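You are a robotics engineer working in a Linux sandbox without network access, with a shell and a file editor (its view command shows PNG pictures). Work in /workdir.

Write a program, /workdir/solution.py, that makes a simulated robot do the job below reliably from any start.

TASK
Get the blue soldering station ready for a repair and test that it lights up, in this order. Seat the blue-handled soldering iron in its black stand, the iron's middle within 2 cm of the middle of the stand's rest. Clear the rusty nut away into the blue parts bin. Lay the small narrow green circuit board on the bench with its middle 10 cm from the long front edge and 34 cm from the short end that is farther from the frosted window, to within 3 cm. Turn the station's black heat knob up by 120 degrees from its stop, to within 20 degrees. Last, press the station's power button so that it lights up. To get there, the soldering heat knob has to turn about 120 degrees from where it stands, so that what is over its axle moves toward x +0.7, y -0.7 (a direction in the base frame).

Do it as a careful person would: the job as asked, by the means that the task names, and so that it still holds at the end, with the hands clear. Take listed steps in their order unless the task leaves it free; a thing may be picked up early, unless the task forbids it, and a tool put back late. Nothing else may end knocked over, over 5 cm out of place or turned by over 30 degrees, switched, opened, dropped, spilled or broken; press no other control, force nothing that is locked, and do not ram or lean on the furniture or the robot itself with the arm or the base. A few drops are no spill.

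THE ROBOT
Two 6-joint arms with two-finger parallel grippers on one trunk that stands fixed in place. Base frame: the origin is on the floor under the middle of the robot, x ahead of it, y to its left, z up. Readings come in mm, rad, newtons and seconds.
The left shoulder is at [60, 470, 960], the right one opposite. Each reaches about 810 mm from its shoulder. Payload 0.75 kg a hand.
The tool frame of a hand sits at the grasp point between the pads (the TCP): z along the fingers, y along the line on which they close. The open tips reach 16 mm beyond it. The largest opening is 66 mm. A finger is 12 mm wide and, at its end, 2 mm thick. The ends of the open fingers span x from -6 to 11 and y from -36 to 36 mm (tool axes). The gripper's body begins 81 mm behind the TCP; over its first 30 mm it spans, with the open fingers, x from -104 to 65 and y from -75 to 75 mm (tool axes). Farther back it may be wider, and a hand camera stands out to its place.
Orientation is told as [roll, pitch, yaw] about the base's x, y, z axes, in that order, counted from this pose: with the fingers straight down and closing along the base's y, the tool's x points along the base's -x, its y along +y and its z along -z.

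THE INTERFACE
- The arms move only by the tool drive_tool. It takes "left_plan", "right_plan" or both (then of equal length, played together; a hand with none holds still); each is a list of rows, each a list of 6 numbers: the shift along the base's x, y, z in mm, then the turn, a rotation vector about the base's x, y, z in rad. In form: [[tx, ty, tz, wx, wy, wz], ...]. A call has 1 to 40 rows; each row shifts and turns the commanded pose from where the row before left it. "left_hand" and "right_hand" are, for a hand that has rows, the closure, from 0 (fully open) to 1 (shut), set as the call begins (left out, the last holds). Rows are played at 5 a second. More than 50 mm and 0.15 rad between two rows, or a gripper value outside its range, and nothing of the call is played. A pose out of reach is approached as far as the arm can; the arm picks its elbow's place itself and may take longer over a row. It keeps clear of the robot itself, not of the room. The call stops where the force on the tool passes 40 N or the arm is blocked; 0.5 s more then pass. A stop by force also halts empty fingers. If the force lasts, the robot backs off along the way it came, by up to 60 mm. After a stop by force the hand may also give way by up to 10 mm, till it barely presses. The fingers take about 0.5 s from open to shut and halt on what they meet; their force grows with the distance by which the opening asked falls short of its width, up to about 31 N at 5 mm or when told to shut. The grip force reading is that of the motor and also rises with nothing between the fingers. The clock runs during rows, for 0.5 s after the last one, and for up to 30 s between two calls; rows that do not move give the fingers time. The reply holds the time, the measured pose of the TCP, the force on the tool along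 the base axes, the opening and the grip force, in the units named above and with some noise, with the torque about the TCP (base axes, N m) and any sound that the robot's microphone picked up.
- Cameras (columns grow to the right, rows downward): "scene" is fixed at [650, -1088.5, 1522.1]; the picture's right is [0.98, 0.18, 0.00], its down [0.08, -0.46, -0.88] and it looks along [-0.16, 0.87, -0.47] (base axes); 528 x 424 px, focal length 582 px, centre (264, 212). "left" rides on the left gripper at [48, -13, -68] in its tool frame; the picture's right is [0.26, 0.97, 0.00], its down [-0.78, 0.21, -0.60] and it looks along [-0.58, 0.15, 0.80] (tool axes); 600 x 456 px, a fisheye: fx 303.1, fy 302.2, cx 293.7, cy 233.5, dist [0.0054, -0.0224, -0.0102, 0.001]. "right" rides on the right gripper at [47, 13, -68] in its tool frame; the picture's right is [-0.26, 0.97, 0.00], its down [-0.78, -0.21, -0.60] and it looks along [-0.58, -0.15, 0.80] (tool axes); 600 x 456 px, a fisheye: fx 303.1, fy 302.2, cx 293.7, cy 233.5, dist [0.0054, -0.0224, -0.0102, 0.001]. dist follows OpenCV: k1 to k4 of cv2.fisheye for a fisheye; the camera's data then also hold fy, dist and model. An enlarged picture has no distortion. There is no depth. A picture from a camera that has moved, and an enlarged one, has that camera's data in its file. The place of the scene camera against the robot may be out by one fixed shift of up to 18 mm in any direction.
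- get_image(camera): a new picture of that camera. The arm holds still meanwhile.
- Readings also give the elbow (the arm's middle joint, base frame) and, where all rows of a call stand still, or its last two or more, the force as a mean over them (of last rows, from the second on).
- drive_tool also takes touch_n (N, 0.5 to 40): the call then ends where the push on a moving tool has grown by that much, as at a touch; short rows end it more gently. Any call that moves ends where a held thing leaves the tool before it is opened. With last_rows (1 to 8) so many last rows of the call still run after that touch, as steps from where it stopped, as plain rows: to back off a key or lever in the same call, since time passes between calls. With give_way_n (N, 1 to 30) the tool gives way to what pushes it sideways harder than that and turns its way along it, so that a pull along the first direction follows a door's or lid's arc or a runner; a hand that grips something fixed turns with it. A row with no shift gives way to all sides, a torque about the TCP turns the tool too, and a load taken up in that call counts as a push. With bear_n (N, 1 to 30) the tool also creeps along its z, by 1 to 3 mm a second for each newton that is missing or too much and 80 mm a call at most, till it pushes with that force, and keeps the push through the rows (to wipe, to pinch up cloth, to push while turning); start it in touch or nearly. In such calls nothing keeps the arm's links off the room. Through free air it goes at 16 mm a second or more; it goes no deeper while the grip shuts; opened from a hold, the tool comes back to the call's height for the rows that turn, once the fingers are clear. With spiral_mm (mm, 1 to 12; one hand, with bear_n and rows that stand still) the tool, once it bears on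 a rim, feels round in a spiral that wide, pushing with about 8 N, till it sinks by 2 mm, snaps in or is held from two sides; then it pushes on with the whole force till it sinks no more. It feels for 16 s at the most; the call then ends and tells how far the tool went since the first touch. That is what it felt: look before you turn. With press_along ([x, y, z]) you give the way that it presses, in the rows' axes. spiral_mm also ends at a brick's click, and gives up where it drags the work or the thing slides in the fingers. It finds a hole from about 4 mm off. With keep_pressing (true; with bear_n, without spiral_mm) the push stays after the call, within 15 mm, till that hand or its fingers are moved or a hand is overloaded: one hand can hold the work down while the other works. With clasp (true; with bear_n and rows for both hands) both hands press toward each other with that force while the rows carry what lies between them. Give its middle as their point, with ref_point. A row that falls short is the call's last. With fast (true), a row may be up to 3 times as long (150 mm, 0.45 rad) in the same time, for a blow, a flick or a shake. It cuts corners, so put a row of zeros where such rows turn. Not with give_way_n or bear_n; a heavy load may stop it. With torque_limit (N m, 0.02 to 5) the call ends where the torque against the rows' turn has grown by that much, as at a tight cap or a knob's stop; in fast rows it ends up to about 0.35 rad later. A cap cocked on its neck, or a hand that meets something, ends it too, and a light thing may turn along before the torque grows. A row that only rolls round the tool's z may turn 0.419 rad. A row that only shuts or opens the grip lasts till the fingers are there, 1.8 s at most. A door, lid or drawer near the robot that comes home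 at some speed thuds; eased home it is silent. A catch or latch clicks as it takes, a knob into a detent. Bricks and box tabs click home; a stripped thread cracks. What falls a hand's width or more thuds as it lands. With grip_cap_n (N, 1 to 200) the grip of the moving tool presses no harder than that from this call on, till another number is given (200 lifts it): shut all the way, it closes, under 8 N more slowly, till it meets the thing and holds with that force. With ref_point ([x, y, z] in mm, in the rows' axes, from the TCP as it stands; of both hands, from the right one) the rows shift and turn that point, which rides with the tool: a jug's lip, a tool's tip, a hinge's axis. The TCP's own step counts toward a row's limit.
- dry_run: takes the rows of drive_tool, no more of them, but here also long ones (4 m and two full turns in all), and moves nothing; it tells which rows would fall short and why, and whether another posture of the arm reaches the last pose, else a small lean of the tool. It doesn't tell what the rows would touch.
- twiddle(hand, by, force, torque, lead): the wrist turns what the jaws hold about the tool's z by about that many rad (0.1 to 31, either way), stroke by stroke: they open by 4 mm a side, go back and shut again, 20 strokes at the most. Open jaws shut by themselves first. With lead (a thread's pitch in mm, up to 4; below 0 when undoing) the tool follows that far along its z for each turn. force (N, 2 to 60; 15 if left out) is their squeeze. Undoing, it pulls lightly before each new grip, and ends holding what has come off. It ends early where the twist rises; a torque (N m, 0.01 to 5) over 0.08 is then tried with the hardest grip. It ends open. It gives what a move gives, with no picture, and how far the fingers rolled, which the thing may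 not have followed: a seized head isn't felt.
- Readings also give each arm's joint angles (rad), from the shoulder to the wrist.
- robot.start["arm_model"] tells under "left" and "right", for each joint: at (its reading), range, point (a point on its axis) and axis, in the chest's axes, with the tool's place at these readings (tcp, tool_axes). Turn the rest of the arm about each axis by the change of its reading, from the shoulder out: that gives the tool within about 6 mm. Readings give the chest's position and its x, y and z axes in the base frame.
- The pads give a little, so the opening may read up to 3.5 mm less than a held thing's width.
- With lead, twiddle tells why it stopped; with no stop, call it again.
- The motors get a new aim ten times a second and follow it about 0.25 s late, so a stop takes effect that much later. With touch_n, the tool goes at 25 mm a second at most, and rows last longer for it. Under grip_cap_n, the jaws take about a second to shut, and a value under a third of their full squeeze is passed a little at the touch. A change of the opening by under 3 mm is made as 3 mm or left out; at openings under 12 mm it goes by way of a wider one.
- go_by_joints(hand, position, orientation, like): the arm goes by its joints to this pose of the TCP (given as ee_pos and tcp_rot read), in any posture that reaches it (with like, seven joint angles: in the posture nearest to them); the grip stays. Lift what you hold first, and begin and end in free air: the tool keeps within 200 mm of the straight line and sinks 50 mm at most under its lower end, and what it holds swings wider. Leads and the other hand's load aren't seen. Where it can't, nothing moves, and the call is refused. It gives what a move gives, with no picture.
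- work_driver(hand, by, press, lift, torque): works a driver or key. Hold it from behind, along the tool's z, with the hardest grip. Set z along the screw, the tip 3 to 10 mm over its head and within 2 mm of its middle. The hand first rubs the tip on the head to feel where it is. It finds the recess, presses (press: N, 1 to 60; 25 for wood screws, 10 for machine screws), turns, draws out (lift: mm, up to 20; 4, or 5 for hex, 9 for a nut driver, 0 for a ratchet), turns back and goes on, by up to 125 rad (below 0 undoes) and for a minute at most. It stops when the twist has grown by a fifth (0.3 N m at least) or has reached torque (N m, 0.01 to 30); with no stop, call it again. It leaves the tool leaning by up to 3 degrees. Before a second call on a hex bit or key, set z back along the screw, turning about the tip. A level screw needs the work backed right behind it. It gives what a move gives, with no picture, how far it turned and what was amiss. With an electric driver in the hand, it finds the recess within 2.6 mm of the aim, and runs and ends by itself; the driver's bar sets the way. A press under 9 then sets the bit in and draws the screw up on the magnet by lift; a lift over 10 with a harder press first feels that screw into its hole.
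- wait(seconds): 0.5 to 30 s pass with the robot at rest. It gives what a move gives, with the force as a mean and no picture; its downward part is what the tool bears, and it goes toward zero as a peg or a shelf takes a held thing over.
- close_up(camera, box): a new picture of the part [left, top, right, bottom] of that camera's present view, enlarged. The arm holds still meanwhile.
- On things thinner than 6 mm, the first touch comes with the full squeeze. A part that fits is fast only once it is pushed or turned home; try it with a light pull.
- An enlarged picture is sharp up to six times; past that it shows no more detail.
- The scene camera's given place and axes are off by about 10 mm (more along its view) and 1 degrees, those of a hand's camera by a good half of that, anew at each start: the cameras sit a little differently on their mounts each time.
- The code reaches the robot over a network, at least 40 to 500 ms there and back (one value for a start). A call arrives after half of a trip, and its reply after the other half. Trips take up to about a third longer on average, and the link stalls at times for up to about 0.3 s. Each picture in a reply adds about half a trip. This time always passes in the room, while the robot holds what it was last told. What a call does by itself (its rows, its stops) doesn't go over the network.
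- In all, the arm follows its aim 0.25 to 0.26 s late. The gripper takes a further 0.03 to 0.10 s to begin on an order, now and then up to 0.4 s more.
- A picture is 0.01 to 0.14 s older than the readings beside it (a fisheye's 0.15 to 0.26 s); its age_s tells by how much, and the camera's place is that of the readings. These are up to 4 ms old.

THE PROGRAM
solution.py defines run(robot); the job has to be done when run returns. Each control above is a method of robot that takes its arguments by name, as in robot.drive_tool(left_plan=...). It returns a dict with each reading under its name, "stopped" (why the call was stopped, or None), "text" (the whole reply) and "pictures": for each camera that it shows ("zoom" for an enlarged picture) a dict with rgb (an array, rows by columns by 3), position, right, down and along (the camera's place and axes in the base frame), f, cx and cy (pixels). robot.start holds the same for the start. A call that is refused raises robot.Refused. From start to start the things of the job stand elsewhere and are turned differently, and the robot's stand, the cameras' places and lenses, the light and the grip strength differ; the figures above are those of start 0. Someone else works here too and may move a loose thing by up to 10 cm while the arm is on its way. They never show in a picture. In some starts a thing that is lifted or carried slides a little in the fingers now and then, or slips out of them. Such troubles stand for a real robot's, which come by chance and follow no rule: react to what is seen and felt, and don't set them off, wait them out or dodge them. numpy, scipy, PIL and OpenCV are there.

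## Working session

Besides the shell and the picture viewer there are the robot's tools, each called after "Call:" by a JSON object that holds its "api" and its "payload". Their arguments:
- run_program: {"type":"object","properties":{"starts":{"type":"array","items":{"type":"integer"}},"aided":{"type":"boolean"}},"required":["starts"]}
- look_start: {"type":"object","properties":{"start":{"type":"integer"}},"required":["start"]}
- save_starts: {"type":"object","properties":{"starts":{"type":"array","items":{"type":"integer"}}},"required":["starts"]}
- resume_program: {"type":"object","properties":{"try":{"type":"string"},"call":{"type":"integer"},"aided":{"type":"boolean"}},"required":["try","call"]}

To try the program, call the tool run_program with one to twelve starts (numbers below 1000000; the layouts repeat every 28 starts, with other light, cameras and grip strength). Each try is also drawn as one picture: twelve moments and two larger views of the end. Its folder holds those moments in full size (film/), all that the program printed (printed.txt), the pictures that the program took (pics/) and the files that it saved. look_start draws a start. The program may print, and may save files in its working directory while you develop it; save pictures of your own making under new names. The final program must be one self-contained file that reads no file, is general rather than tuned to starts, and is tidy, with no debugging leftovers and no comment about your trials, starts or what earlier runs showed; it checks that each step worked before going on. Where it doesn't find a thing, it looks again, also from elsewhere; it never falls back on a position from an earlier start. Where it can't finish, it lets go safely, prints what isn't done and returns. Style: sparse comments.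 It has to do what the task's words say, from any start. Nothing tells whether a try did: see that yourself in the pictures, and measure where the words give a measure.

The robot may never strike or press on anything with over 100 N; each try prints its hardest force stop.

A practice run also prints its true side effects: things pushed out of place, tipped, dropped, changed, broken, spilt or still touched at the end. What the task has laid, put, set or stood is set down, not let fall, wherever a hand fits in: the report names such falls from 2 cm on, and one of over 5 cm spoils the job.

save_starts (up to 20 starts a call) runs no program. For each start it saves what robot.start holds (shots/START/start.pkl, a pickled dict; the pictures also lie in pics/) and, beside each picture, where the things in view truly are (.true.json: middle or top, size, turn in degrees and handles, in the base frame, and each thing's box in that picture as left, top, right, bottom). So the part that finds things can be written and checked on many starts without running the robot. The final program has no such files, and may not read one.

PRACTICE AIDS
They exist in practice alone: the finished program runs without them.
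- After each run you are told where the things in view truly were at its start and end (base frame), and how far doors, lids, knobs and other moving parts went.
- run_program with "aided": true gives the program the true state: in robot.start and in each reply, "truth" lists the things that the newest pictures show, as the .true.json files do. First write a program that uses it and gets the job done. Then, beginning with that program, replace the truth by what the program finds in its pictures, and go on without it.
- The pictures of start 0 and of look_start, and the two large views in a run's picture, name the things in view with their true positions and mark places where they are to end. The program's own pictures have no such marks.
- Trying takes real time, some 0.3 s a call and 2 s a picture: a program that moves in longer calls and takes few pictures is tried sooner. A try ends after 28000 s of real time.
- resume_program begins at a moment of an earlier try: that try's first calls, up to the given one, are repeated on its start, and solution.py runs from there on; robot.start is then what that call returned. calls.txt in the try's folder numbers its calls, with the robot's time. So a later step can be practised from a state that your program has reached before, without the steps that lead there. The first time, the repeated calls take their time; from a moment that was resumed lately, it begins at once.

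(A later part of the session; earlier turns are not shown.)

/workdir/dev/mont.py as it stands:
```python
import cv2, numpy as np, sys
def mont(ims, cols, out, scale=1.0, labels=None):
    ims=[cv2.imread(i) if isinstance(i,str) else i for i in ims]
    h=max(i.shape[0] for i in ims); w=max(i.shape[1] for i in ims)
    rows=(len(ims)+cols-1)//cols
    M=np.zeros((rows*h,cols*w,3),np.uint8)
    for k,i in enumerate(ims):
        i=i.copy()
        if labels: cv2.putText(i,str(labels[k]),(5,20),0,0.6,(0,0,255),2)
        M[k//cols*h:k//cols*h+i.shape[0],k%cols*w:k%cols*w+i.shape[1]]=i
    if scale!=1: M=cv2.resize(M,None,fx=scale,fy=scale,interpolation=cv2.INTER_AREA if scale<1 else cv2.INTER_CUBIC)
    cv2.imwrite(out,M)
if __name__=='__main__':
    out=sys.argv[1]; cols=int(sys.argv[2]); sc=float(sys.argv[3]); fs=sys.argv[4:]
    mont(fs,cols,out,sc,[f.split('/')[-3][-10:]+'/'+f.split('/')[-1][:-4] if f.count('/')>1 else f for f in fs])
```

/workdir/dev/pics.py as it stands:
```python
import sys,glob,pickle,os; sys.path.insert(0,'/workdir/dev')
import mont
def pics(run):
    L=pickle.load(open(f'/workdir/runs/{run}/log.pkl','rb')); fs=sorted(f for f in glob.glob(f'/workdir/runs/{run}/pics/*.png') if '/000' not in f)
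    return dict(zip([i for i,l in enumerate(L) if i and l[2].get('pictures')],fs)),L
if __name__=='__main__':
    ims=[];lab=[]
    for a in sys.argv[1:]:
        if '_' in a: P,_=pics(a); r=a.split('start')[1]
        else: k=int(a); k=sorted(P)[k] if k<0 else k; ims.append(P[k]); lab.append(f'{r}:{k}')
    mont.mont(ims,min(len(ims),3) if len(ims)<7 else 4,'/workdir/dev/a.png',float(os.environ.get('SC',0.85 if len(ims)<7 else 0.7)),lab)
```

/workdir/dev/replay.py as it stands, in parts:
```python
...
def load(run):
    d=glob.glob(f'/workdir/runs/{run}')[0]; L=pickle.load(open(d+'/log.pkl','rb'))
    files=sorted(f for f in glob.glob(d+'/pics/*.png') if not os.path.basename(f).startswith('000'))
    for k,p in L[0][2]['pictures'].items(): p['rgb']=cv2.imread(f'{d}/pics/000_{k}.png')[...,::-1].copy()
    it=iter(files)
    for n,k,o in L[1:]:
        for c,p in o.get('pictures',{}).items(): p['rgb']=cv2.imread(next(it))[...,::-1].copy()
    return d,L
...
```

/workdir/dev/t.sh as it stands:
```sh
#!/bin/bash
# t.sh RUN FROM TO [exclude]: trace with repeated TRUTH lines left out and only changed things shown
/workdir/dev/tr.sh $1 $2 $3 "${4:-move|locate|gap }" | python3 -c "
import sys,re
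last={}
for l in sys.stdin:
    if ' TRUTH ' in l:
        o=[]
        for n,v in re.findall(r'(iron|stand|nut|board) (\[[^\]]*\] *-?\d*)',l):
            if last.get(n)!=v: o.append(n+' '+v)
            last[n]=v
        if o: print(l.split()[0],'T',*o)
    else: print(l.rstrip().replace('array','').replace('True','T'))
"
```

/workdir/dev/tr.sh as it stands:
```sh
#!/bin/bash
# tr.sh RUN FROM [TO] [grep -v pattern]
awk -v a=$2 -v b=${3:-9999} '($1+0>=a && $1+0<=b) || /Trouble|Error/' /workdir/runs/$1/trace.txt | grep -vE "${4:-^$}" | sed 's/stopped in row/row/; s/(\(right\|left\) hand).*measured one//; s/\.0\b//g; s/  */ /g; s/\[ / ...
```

```bash
cd /workdir; dev/t.sh 021_start17 55 68 'xxxx' | cut -c1-170; python3 dev/pics.py 021_start17 45 49 53 58 68 72
```

```text
55 T iron [482,-383,911] -44 stand [473,-180,931] 83 nut [407,-13,906] -51 board [338,-132,903] 45
55 locate R T [-0.2 0.1 0.2] [-0 -0.1 -0.1]
55 find bin T [101.8 385 62 ] yaw 91 q 0.97 seen 1.00 moved [0.5 -0.5 0 ]
55 find stand T [192.9 162.2 31 ] yaw 217 q 0.97 seen 1.00 moved [2.3 -1.4 0.1]
55 find iron T [339.8 24.6 11 ] yaw 1 q 0.78 seen 1.00 moved [-0 0.5 0 ]
55 find nut T [26.6 233.1 6 ] yaw 24 q 0.65 seen 1.00 moved [0.7 -0.3 0 ]
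55 find cboard T [61.1 100.9 3.5] yaw 91 q 0.88 seen 1.00 moved [0 0 0]
55 iron_offset [-35.2 198.2 -20 ] strayed 35 ('q 0.78','dir',([-8.1,5.9,0 ]))
55 ##### move_aside cboard
55 board_way cost 3.1 gap 31 z [0 -1.2 -9.9] x [0.1 -9.9 1.2]
55 board_way cost 3.1 gap 31 z [0 -1.2 -9.9] x [0.1 -9.9 1.2]
56 gap 31 -> 30.8 0.1
57 move R 13 at [350 -125 960] err [0.8 -1 1 ] F [14 18 3] gap 30.8
58 locate R T [0.6 0.7 -0 ] [0 0.2 -0 ]
58 find cboard T [61.1 100.4 3.5] yaw 91 q 0.87 seen 1.00 moved [0 -0.5 0 ]
59 move R 4 at [349 -126 932] err [1.6 0.3 0.4] F [4 4 7] gap 30.8
60 move R 4 at [347 -128 916] err [1.6 0.6 2.3] F [10 8 15] gap 30.4
61 gap 0 -> 18.7 32.7
61 ##### stow
61 snared T near -3 gate 0
61 ##### slide
63 move R 16 calls 2 at [256 -128 917] err [0.1 -1.2 0.5] F [2 -2 2] gap 18.7
64 gap 36.7 -> 36.7 0.1
65 move R 6 at [260 -125 961] err [1.2 -1.1 -0.2] F [-1 -1 -10] gap 36.7
65 ##### review
65 ##### scan
66 gap 66 -> 65.5 0.1
67 move R 24 at [352 -310 1100] err [0.1 0.3 -0.4] F [-1 0 -9] gap 65.5
68 T iron [388,-287,911] -41 board [248,-190,3] -29
68 locate R T [-0.1 0.5 1.2] [-0 -0 -0]
```

```bash
cd /workdir; dev/t.sh 021_start5 64 163 'locate|gap .* ->|move|find (bin|cboard|stand|iron)|scan' | cut -c1-170; python3 - <<'EOF'
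import pickle
L=pickle.load(open('/workdir/runs/021_start5/log.pkl','rb')); last=None
for i,(n,k,o) in enumerate(L):
    for t in o.get('truth') or []:
        if 'knob' in t['name'] and t['centre']!=last: last=t['centre']; print(i,last)
EOF
```

```text
64 T iron [385,-115,936] -146 stand [394,-109,931] -55 nut [449,28,906] -42 board [317,-91,903] 45
64 iron_offset [-10.8 -0.4 4.6] strayed 1 ('q 0.89','dir',([-9.9,-0.1,-1.2]))
64 ##### uncover_board
64 ##### bin_nut
64 nut_way cost 45.6 gap 33 z [4.8 4.4 -7.6] x [6.9 3.4 6.4]
64 nut_way cost 45.6 gap 33 z [4.8 4.4 -7.6] x [6.9 3.4 6.4]
64 nut_way cost 45.6 gap 33 z [4.8 4.4 -7.6] x [6.9 3.4 6.4]
64 nut_way cost 45.6 gap 33 z [4.8 4.4 -7.6] x [6.9 3.4 6.4]
71 ##### stow
71 snared T near -1 gate 0.6
71 ##### slide
75 ##### review
79 T iron [387,-117,938] -141 nut [370,-1,906] -33
89 iron_offset [-10.2 -3.6 4.2] strayed 1 ('q 0.92','dir',([-9.9,-1 ,-1 ]))
89 nut_way cost 23.5 gap 39 z [1.3 -2.4 -9.6] x [8.8 4.8 0 ]
97 snared T near -3 gate 0.5
97 ##### stow
97 snared T near -3 gate 0.5
97 ##### slide
100 ##### review
105 T iron [387,-117,937] -141 nut [359,25,908] -16
115 iron_offset [-9.7 -3.8 3.6] strayed 1 ('q 0.91','dir',([-9.9,-1.1,-1.2]))
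115 nut_way cost 12.6 gap 33 z [3 -0.6 -9.5] x [-9.2 -2.9 -2.7]
122 snared T near 3 gate 0.3
122 ##### stow
122 snared T near 3 gate 0.3
122 ##### slide
126 ##### review
130 T nut [331,-31,906] -33
140 iron_offset [-9.8 -2.8 5.2] strayed 0 ('q 0.92','dir',([-9.9,-0.7,-0.9]))
140 nut_way cost 0.6 gap 46 z [1.3 -0.4 -9.9] x [-9.4 3.1 -1.4]
147 snared False near 49 gate 0
147 bin_way cost 3.9 gap 32 z [4.1 1.4 -9 ] x [-9.1 1.1 -4 ]
152 T nut [594,89,1061] -20
152 load nut was [5.4 0 9.9] now [4.4 0 9.9] turn [-0 0 -0] q 0.49
152 stays T
159 T nut [591,91,910] -22
159 shows_nut T
163 ##### review
0 [635.0, -108.0, 926.0]
72 [593.0, -115.0, 926.0]
73 [584.0, -114.0, 926.0]
206 [588.0, -111.0, 926.0]
```

```bash
cd /workdir; dev/t.sh 021_start11 56 160 'locate|find (bin|cboard|nut)|scan|move.*gap 6' | cut -c1-170
```

```text
56 T iron [590,-178,911] -45 stand [492,-53,931] 128 nut [392,37,906] -133 board [346,-73,903] 45
56 find stand T [163.7 168 31 ] yaw -96 q 1.00 seen 1.00 moved [-5.9 4.8 -6.1]
56 find iron T [320.4 145.2 11 ] yaw 1 q 0.77 seen 1.00 moved [-0 0.5 0 ]
56 find cboard T [74 49.6 3.5] yaw 90 q 0.90 seen 1.00 moved [0.5 0.5 0 ]
56 iron_offset [6 158.2 -20 ] strayed 25 ('q 0.77','dir',([-1.2,9.9,0 ]))
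56 ##### seat_iron
56 iron_way cost 6.4 gap 50 z [-2.1 2.5 -9.4] x [9.8 0.6 -2 ]
57 gap 50 -> 49.6 0
58 move R 33 at [581 -186 965] err [1.3 0.1 0.1] F [-31 -14 -7] gap 49.6
59 find iron T [318.9 144.8 11 ] yaw -0 q 0.76 seen 1.00 moved [-1.5 -0.5 0 ]
60 move R 4 at [580 -176 939] err [0.4 0.4 -0.4] F [33 16 5] gap 49.6
61 move R 4 at [581 -170 924] err [1.2 0.3 1 ] F [17 7 13] gap 49.7
62 gap 0 -> 17.8 32.7
62 seat_way cost 2.4 gap 36 z [-0.5 3.1 -9.5] x [-1.1 -9.5 -3 ]
63 move R 30 at [504 -48 989] err [0.6 -0.7 -4.9] F [13 13 0] gap 17.8
64 T iron [492,-55,976] -141
64 load iron was [13.7 0.1 9 ] now [16.8 0.1 8.7] turn [-0 1.1 -0 ] q 0.82
64 ##### hunt stand
65 move R 11 at [505 -169 1073] err [0.4 0.3 -2.1] F [24 18 9] gap 17.6
66 T iron [496,-180,1060] -131
66 load iron was [16.8 0.1 8.7] now [15.2 0.1 9.1] turn [-0 -1.1 0 ] q 0.84
66 find stand T [162.7 167.6 31 ] yaw -96 q 1.01 seen 1.00 moved [-1 -0.4 0 ]
66 seat_way cost 2.9 gap 36 z [-0.5 3.1 -9.5] x [-1.1 -9.5 -3 ]
67 move R 11 at [504 -46 991] err [0.2 -0.5 -3.1] F [-22 -23 -9] gap 17.6
68 T iron [489,-54,977] -141
68 load iron was [15.2 0.1 9.1] now [15.2 0.1 9.1] turn [0 0 0] q 0.84 KEPT
69 STOP row 5 [[0.4,-0.9,-0.2],[-9.3,-8.9,-4.9]]
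70 move R 3 calls 2 at [503 -45 968] err [-0.3 0.3 -1.1] F [28 29 5] gap 17.6
72 move R 6 calls 2 at [504 -45 954] err [0.2 0.4 6.7] F [-0 0 11] gap 17.6
73 move R 7 at [496 -51 953] err [1.5 1.6 5.7] F [24 24 5] gap 17.6
74 gap 36 -> 35.8 0.3
75 move R 6 at [488 -62 998] err [-0 1.1 2.2] F [1 2 -7] gap 35.7
76 gap 66 -> 65.7 0
78 T iron [492,-64,946] -125 stand [491,-54,931] 128
88 find stand T [163.7 166 31 ] yaw -96 q 0.78 seen 0.81 moved [1.1 -1.6 0 ]
88 find iron T [171.2 158.1 44.5] yaw -80 q 0.85 seen 0.98 moved [10.2 2 4.5]
88 find cboard T [73.5 49.1 3.5] yaw 90 q 0.90 seen 1.00 moved [-0.5 -0.5 0 ]
88 iron_offset [7 8.3 13.5] strayed 27 ('q 0.85','dir',([9.6,2.8,0.5]))
88 iron_way cost 7.8 gap 50 z [-2.3 3.3 -9.1] x [0.8 -9.3 -3.5]
89 gap 50 -> 49.7 0
90 move R 16 at [502 -72 995] err [1.6 -0.1 2.4] F [-23 -18 -8] gap 49.7
91 find iron T [173.1 153.6 50.5] yaw -81 q 0.81 seen 0.96 moved [1.9 -4.5 6.1]
91 iron_way cost 19.6 gap 35 z [1.6 2 -9.7] x [2.4 -9.6 -1.5]
92 gap 35 -> 34.7 0
93 move R 11 at [488 -57 1000] err [-0.3 0.7 2.4] F [-17 -20 -8] gap 34.7
94 find iron T [171.8 156.3 45.2] yaw -83 q 0.80 seen 1.00 moved [-1.3 2.7 -5.4]
97 move R 5 calls 3 at [496 -54 967] err [-0.4 0 -1.1] F [-19 -22 -8] gap 34.7
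98 move R 4 at [501 -54 953] err [-0.3 -0.2 2 ] F [4 7 7] gap 34.7
99 gap 0 -> 16.8 33.1
99 ##### free_lead
100 move R 16 at [449 -177 1117] err [0.4 -0.4 1.1] F [16 14 6] gap 16.8
100 seat_way cost 6.8 gap 36 z [1.2 3.6 -9.2] x [-0.8 -9.2 -3.7]
101 move R 13 at [501 -47 988] err [-0.7 -0.7 -0 ] F [-20 -22 -7] gap 16.8
102 T iron [491,-55,981] -141 stand [490,-55,931] 128
102 load iron was [13.6 -0.1 2.2] now [13.4 -0.1 3.4] turn [0 -5.2 0 ] q 0.81
102 ##### hunt stand
103 move R 11 at [508 -168 1075] err [0.6 0.5 -0.4] F [24 17 8] gap 16.8
104 T iron [498,-179,1069] -129
104 load iron was [13.4 -0.1 3.4] now [13.4 -0.1 3.4] turn [0 0 0] q 0.81 KEPT
104 find stand T [164.5 163.9 31 ] yaw -97 q 0.90 seen 0.84 moved [0.8 -2.1 0 ]
104 seat_way cost 4 gap 36 z [1.4 4.1 -9 ] x [-1 -9 -4.2]
105 move R 11 at [500 -48 991] err [-0.5 0.9 1.2] F [4 3 7] gap 16.8
106 T iron [488,-56,983] -143
106 load iron was [13.4 -0.1 3.4] now [13.4 -0.1 3.4] turn [0 0 0] q 0.81 KEPT
107 move R 4 at [500 -49 965] err [-0.6 0.4 0.3] F [4 6 5] gap 16.8
109 move R 6 calls 2 at [502 -48 947] err [1.5 1 4 ] F [6 8 12] gap 16.7
110 move R 7 at [493 -54 946] err [1.4 1.5 3 ] F [20 21 0] gap 16.7
111 gap 36 -> 35.7 0
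112 move R 6 at [474 -62 989] err [0.1 0.7 2.7] F [18 19 2] gap 35.7
113 gap 66 -> 65.7 0
115 T iron [486,-66,942] -130 stand [488,-58,931] 128
125 find stand T [158.4 103.3 31 ] yaw 84 q 0.77 seen 0.83 moved [-6.1 -60.6 0 ]
125 find iron T [169.5 152.2 41.3] yaw -84 q 0.85 seen 1.00 moved [6.9 0.1 3.9]
125 find cboard T [74 49.1 3.5] yaw 90 q 0.90 seen 1.00 moved [0.5 -0 0 ]
125 iron_offset [49.7 -6.3 10.3] strayed 90 ('q 0.85','dir',([-9.8,-2.1,-0.5]))
125 iron_way cost 5.7 gap 50 z [0.6 2.6 -9.6] x [1.2 -9.6 -2.6]
126 gap 50 -> 49.7 0
127 move R 15 at [487 -62 994] err [0 0.4 2.1] F [-18 -17 -7] gap 49.7
128 find iron T [172.9 169.7 11 ] yaw -87 q 0.91 seen 1.00 moved [3.4 17.5 -30.3]
128 iron_way cost 95.6 gap 50 z [-1 4 -9.1] x [0.1 -9.1 -4.1]
129 move R 7 at [498 -69 964] err [-0.1 0.4 3.2] F [20 19 3] gap 49.7
130 find iron T [177.4 182.4 11 ] yaw -76 q 0.88 seen 0.95 moved [4.6 12.7 0 ]
131 move R 5 at [516 -54 938] err [0.2 -0.5 2.1] F [-24 -19 -5] gap 49.8
133 move R 5 calls 2 at [523 -47 931] err [3.1 -0.1 11.1] F [7 3 18] gap 49.6
134 gap 0 -> 9.9 31.9
135 gap 50 -> 49.4 0
136 move R 6 at [509 -58 973] err [-0.5 0.1 1.9] F [18 16 -1] gap 50
136 ##### hunt iron
137 move R 11 at [520 -161 1077] err [-0.1 -0.8 2.2] F [-0 -1 -9] gap 50
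138 T iron [511,-69,930] -97 stand [497,-47,931] 135
138 find iron T [192.2 157.7 47 ] yaw -55 q 0.88 seen 0.87 moved [14.7 -24.7 36 ]
138 iron_way cost 10 gap 35 z [0.5 3 -9.5] x [5.9 -7.7 -2.2]
139 gap 35 -> 35 0
140 move R 10 at [499 -73 999] err [-1.1 0.3 2.4] F [1 -0 5] gap 35
141 find iron T [188.5 180.8 11 ] yaw -58 q 0.97 seen 0.96 moved [-3.6 23.1 -36 ]
141 iron_way cost 97.8 gap 50 z [-1.5 3.9 -9.1] x [5.1 -7.6 -4.1]
142 gap 50 -> 50 0
143 move R 7 at [517 -72 962] err [0.6 -0.2 1.3] F [20 16 4] gap 50
144 find iron T [190 159.7 39.5] yaw -59 q 0.80 seen 0.73 moved [1.4 -21.1 28.5]
144 iron_way cost 10.5 gap 50 z [-3 2.9 -9.1] x [4.5 -8 -4 ]
145 move R 7 at [514 -84 992] err [0.2 -1.1 1.9] F [-27 -17 -9] gap 50
146 find iron T [191.7 157.5 44.9] yaw -56 q 0.80 seen 0.82 moved [1.8 -2.2 5.4]
146 iron_way cost 10.1 gap 35 z [-0.3 3 -9.5] x [5.7 -7.8 -2.6]
147 gap 35 -> 35 0
148 move R 7 at [502 -75 998] err [0.2 0.4 2.8] F [17 14 2] gap 35
149 find iron T [187.4 179.9 11 ] yaw -57 q 0.96 seen 0.96 moved [-4.3 22.5 -33.9]
149 iron_way cost 98.1 gap 50 z [-2.2 3.4 -9.1] x [5 -7.6 -4.1]
150 gap 50 -> 50 0
151 move R 6 at [520 -72 962] err [0.4 0 2.8] F [-2 -1 3] gap 50
152 find iron T [190.9 157.3 42.1] yaw -57 q 0.76 seen 0.77 moved [3.5 -22.6 31.1]
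152 iron_way cost 10.4 gap 35 z [-1.3 3.2 -9.4] x [5.3 -7.8 -3.3]
153 gap 35 -> 35 0
155 move R 5 calls 2 at [504 -80 992] err [-0.7 -0.4 -0.7] F [-7 -7 -0] gap 35
156 T iron [511,-70,930] -97
156 find iron T [186.5 179.5 11 ] yaw -56 q 0.94 seen 0.96 moved [-4.4 22.2 -31.1]
157 move R 30 at [350 -423 1148] err [0.5 0.3 3.5] F [14 3 8] gap 35
```

```bash
cd /workdir; dev/t.sh 021_start5 64 76 'locate' | cut -c1-170; python3 - <<'EOF'
import sys; sys.path.insert(0,'/workdir/dev')
from pics import pics
print(sorted(pics('021_start5')[0]))
EOF
python3 dev/pics.py 021_start5 58 64 68 83 94 119
```

```text
64 T iron [385,-115,936] -146 stand [394,-109,931] -55 nut [449,28,906] -42 board [317,-91,903] 45
64 find bin T [98.9 383.5 62 ] yaw 91 q 0.96 seen 1.00 moved [-0.5 -0.5 0 ]
64 find stand T [133.4 105 31 ] yaw 80 q 0.81 seen 0.62 moved [0.4 -1.6 0 ]
64 find iron T [131.8 94.3 35.6] yaw -100 q 0.89 seen 1.00 moved [1.1 0.4 -1 ]
64 find nut T [76.6 239.3 6 ] yaw 93 q 0.46 seen 1.00 moved [0 0 0]
64 find cboard T [66 62.9 3.5] yaw 90 q 0.91 seen 1.00 moved [0 0 0]
64 iron_offset [-10.8 -0.4 4.6] strayed 1 ('q 0.89','dir',([-9.9,-0.1,-1.2]))
64 ##### uncover_board
64 ##### bin_nut
64 nut_way cost 45.6 gap 33 z [4.8 4.4 -7.6] x [6.9 3.4 6.4]
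64 ##### move_aside nut
64 nut_way cost 45.6 gap 33 z [4.8 4.4 -7.6] x [6.9 3.4 6.4]
64 nut_way cost 45.6 gap 33 z [4.8 4.4 -7.6] x [6.9 3.4 6.4]
64 nut_way cost 45.6 gap 33 z [4.8 4.4 -7.6] x [6.9 3.4 6.4]
65 gap 33 -> 32.8 0
67 move R 41 calls 2 at [413 31 949] err [0.5 2 2.4] F [-2 -5 3] gap 32.8
68 find nut T [74.6 238.7 6 ] yaw 213 q 0.45 seen 1.00 moved [-2 -0.6 0 ]
69 move R 4 at [430 29 926] err [1.2 0.3 -0.6] F [-13 -28 -2] gap 32.8
70 move R 4 at [439 29 915] err [-0.6 0.1 2 ] F [-14 -24 1] gap 32.8
71 gap 0 -> 24.6 32.7
71 ##### stow
71 snared T near -1 gate 0.6
71 ##### slide
73 move R 16 calls 2 at [361 -5 916] err [2.7 -2 0.4] F [14 17 -4] gap 24.2
74 gap 42.2 -> 42.1 0
75 move R 6 at [323 1 950] err [0.7 -0.1 -0.9] F [1 -3 -9] gap 42.1
75 ##### review
75 ##### scan
76 gap 66 -> 65.9 0.2
[3, 5, 7, 9, 11, 15, 17, 19, 23, 25, 27, 29, 31, 33, 36, 41, 43, 45, 54, 56, 58, 60, 62, 64, 68, 79, 81, 83, 85, 87, 89, 94, 105, 107, 109, 111, 113, 115, 119, 130, 132, 134, 136, 138, 140, 144, 152, 159, 167, 169, 171, 173, 175, 177, 180, 186, 194, 196, 198, 200, 202, 204, 207, 209, 217, 225, 228, 230, 232, 234, 236, 238, 241, 253, 256, 258, 260, 262, 264, 266]
```

```bash
cd /workdir; wc -l src/*.py; cat /tmp/collect.log | tail -5; ls dev dev/sets
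```

```text
  101 src/a_kin.py
  222 src/b_view.py
  334 src/c_things.py
  152 src/d_arm.py
  331 src/e_cell.py
  586 src/f_job.py
 1726 total
021_start23 67
021_start24 72
021_start6 65
021_start13 67
021_start4 41
dev:
a.png
b.png
b1.png
b2.png
base.py
bin1.py
build.sh
collect.py
cov.py
data.py
dir1.py
dir2.py
dir3.pkl
dir3.py
ed.py
ex1.py
ex2.py
ex3.py
ex4.py
exp_press.py
exp_seat.py
lag2.pkl
lag2.py
lag3.py
lag4.py
lagfit.py
lagtrace.py
lead1.py
lead2.py
lead3.py
lead4.py
lead5.py
lead_old_draft.py
loc0.py
m_right0.png
m_right12.png
m_right24.png
m_scene0.png
m_scene12.png
m_scene24.png
mont.py
mounts.pkl
off.pkl
ov.py
p006.pkl
p1.py
p2.py
p3.py
p4.py
p5.py
pan.pkl
pan.py
pan2.py
pan3.py
pan4.py
pics.py
plan.py
prep.py
replay.py
seat5.py
seatsum.py
seq.py
sets
sets.py
src_018
src_020
src_021
survey_eval.py
sv.py
swept.py
t.sh
t1.py
t10.py
t11.py
t12.py
t13.py
t14.py
t15.py
t16.py
t17.py
t18.py
t19.py
t2.py
t3.py
t4.py
t5.py
t6.py
t7.py
t8.py
t9.py
tr.sh
truth.py
wrap.py

dev/sets:
013_start11.pkl
013_start26.pkl
013_start4.pkl
014_start0.pkl
014_start11.pkl
014_start4.pkl
017_start0.pkl
017_start10.pkl
017_start11.pkl
017_start15.pkl
017_start17.pkl
017_start2.pkl
017_start20.pkl
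017_start21.pkl
017_start27.pkl
017_start3.pkl
017_start8.pkl
018_start16.pkl
018_start24.pkl
018_start6.pkl
019_start1.pkl
019_start13.pkl
019_start23.pkl
019_start25.pkl
019_start26.pkl
019_start4.pkl
019_start5.pkl
019_start9.pkl
020_start11.pkl
020_start13.pkl
020_start16.pkl
020_start17.pkl
020_start18.pkl
020_start21.pkl
020_start23.pkl
020_start26.pkl
020_start4.pkl
020_start5.pkl
020_start6.pkl
020_start9.pkl
021_start11.pkl
021_start13.pkl
021_start16.pkl
021_start17.pkl
021_start18.pkl
021_start21.pkl
021_start23.pkl
021_start24.pkl
021_start4.pkl
021_start5.pkl
021_start6.pkl
021_start9.pkl
```

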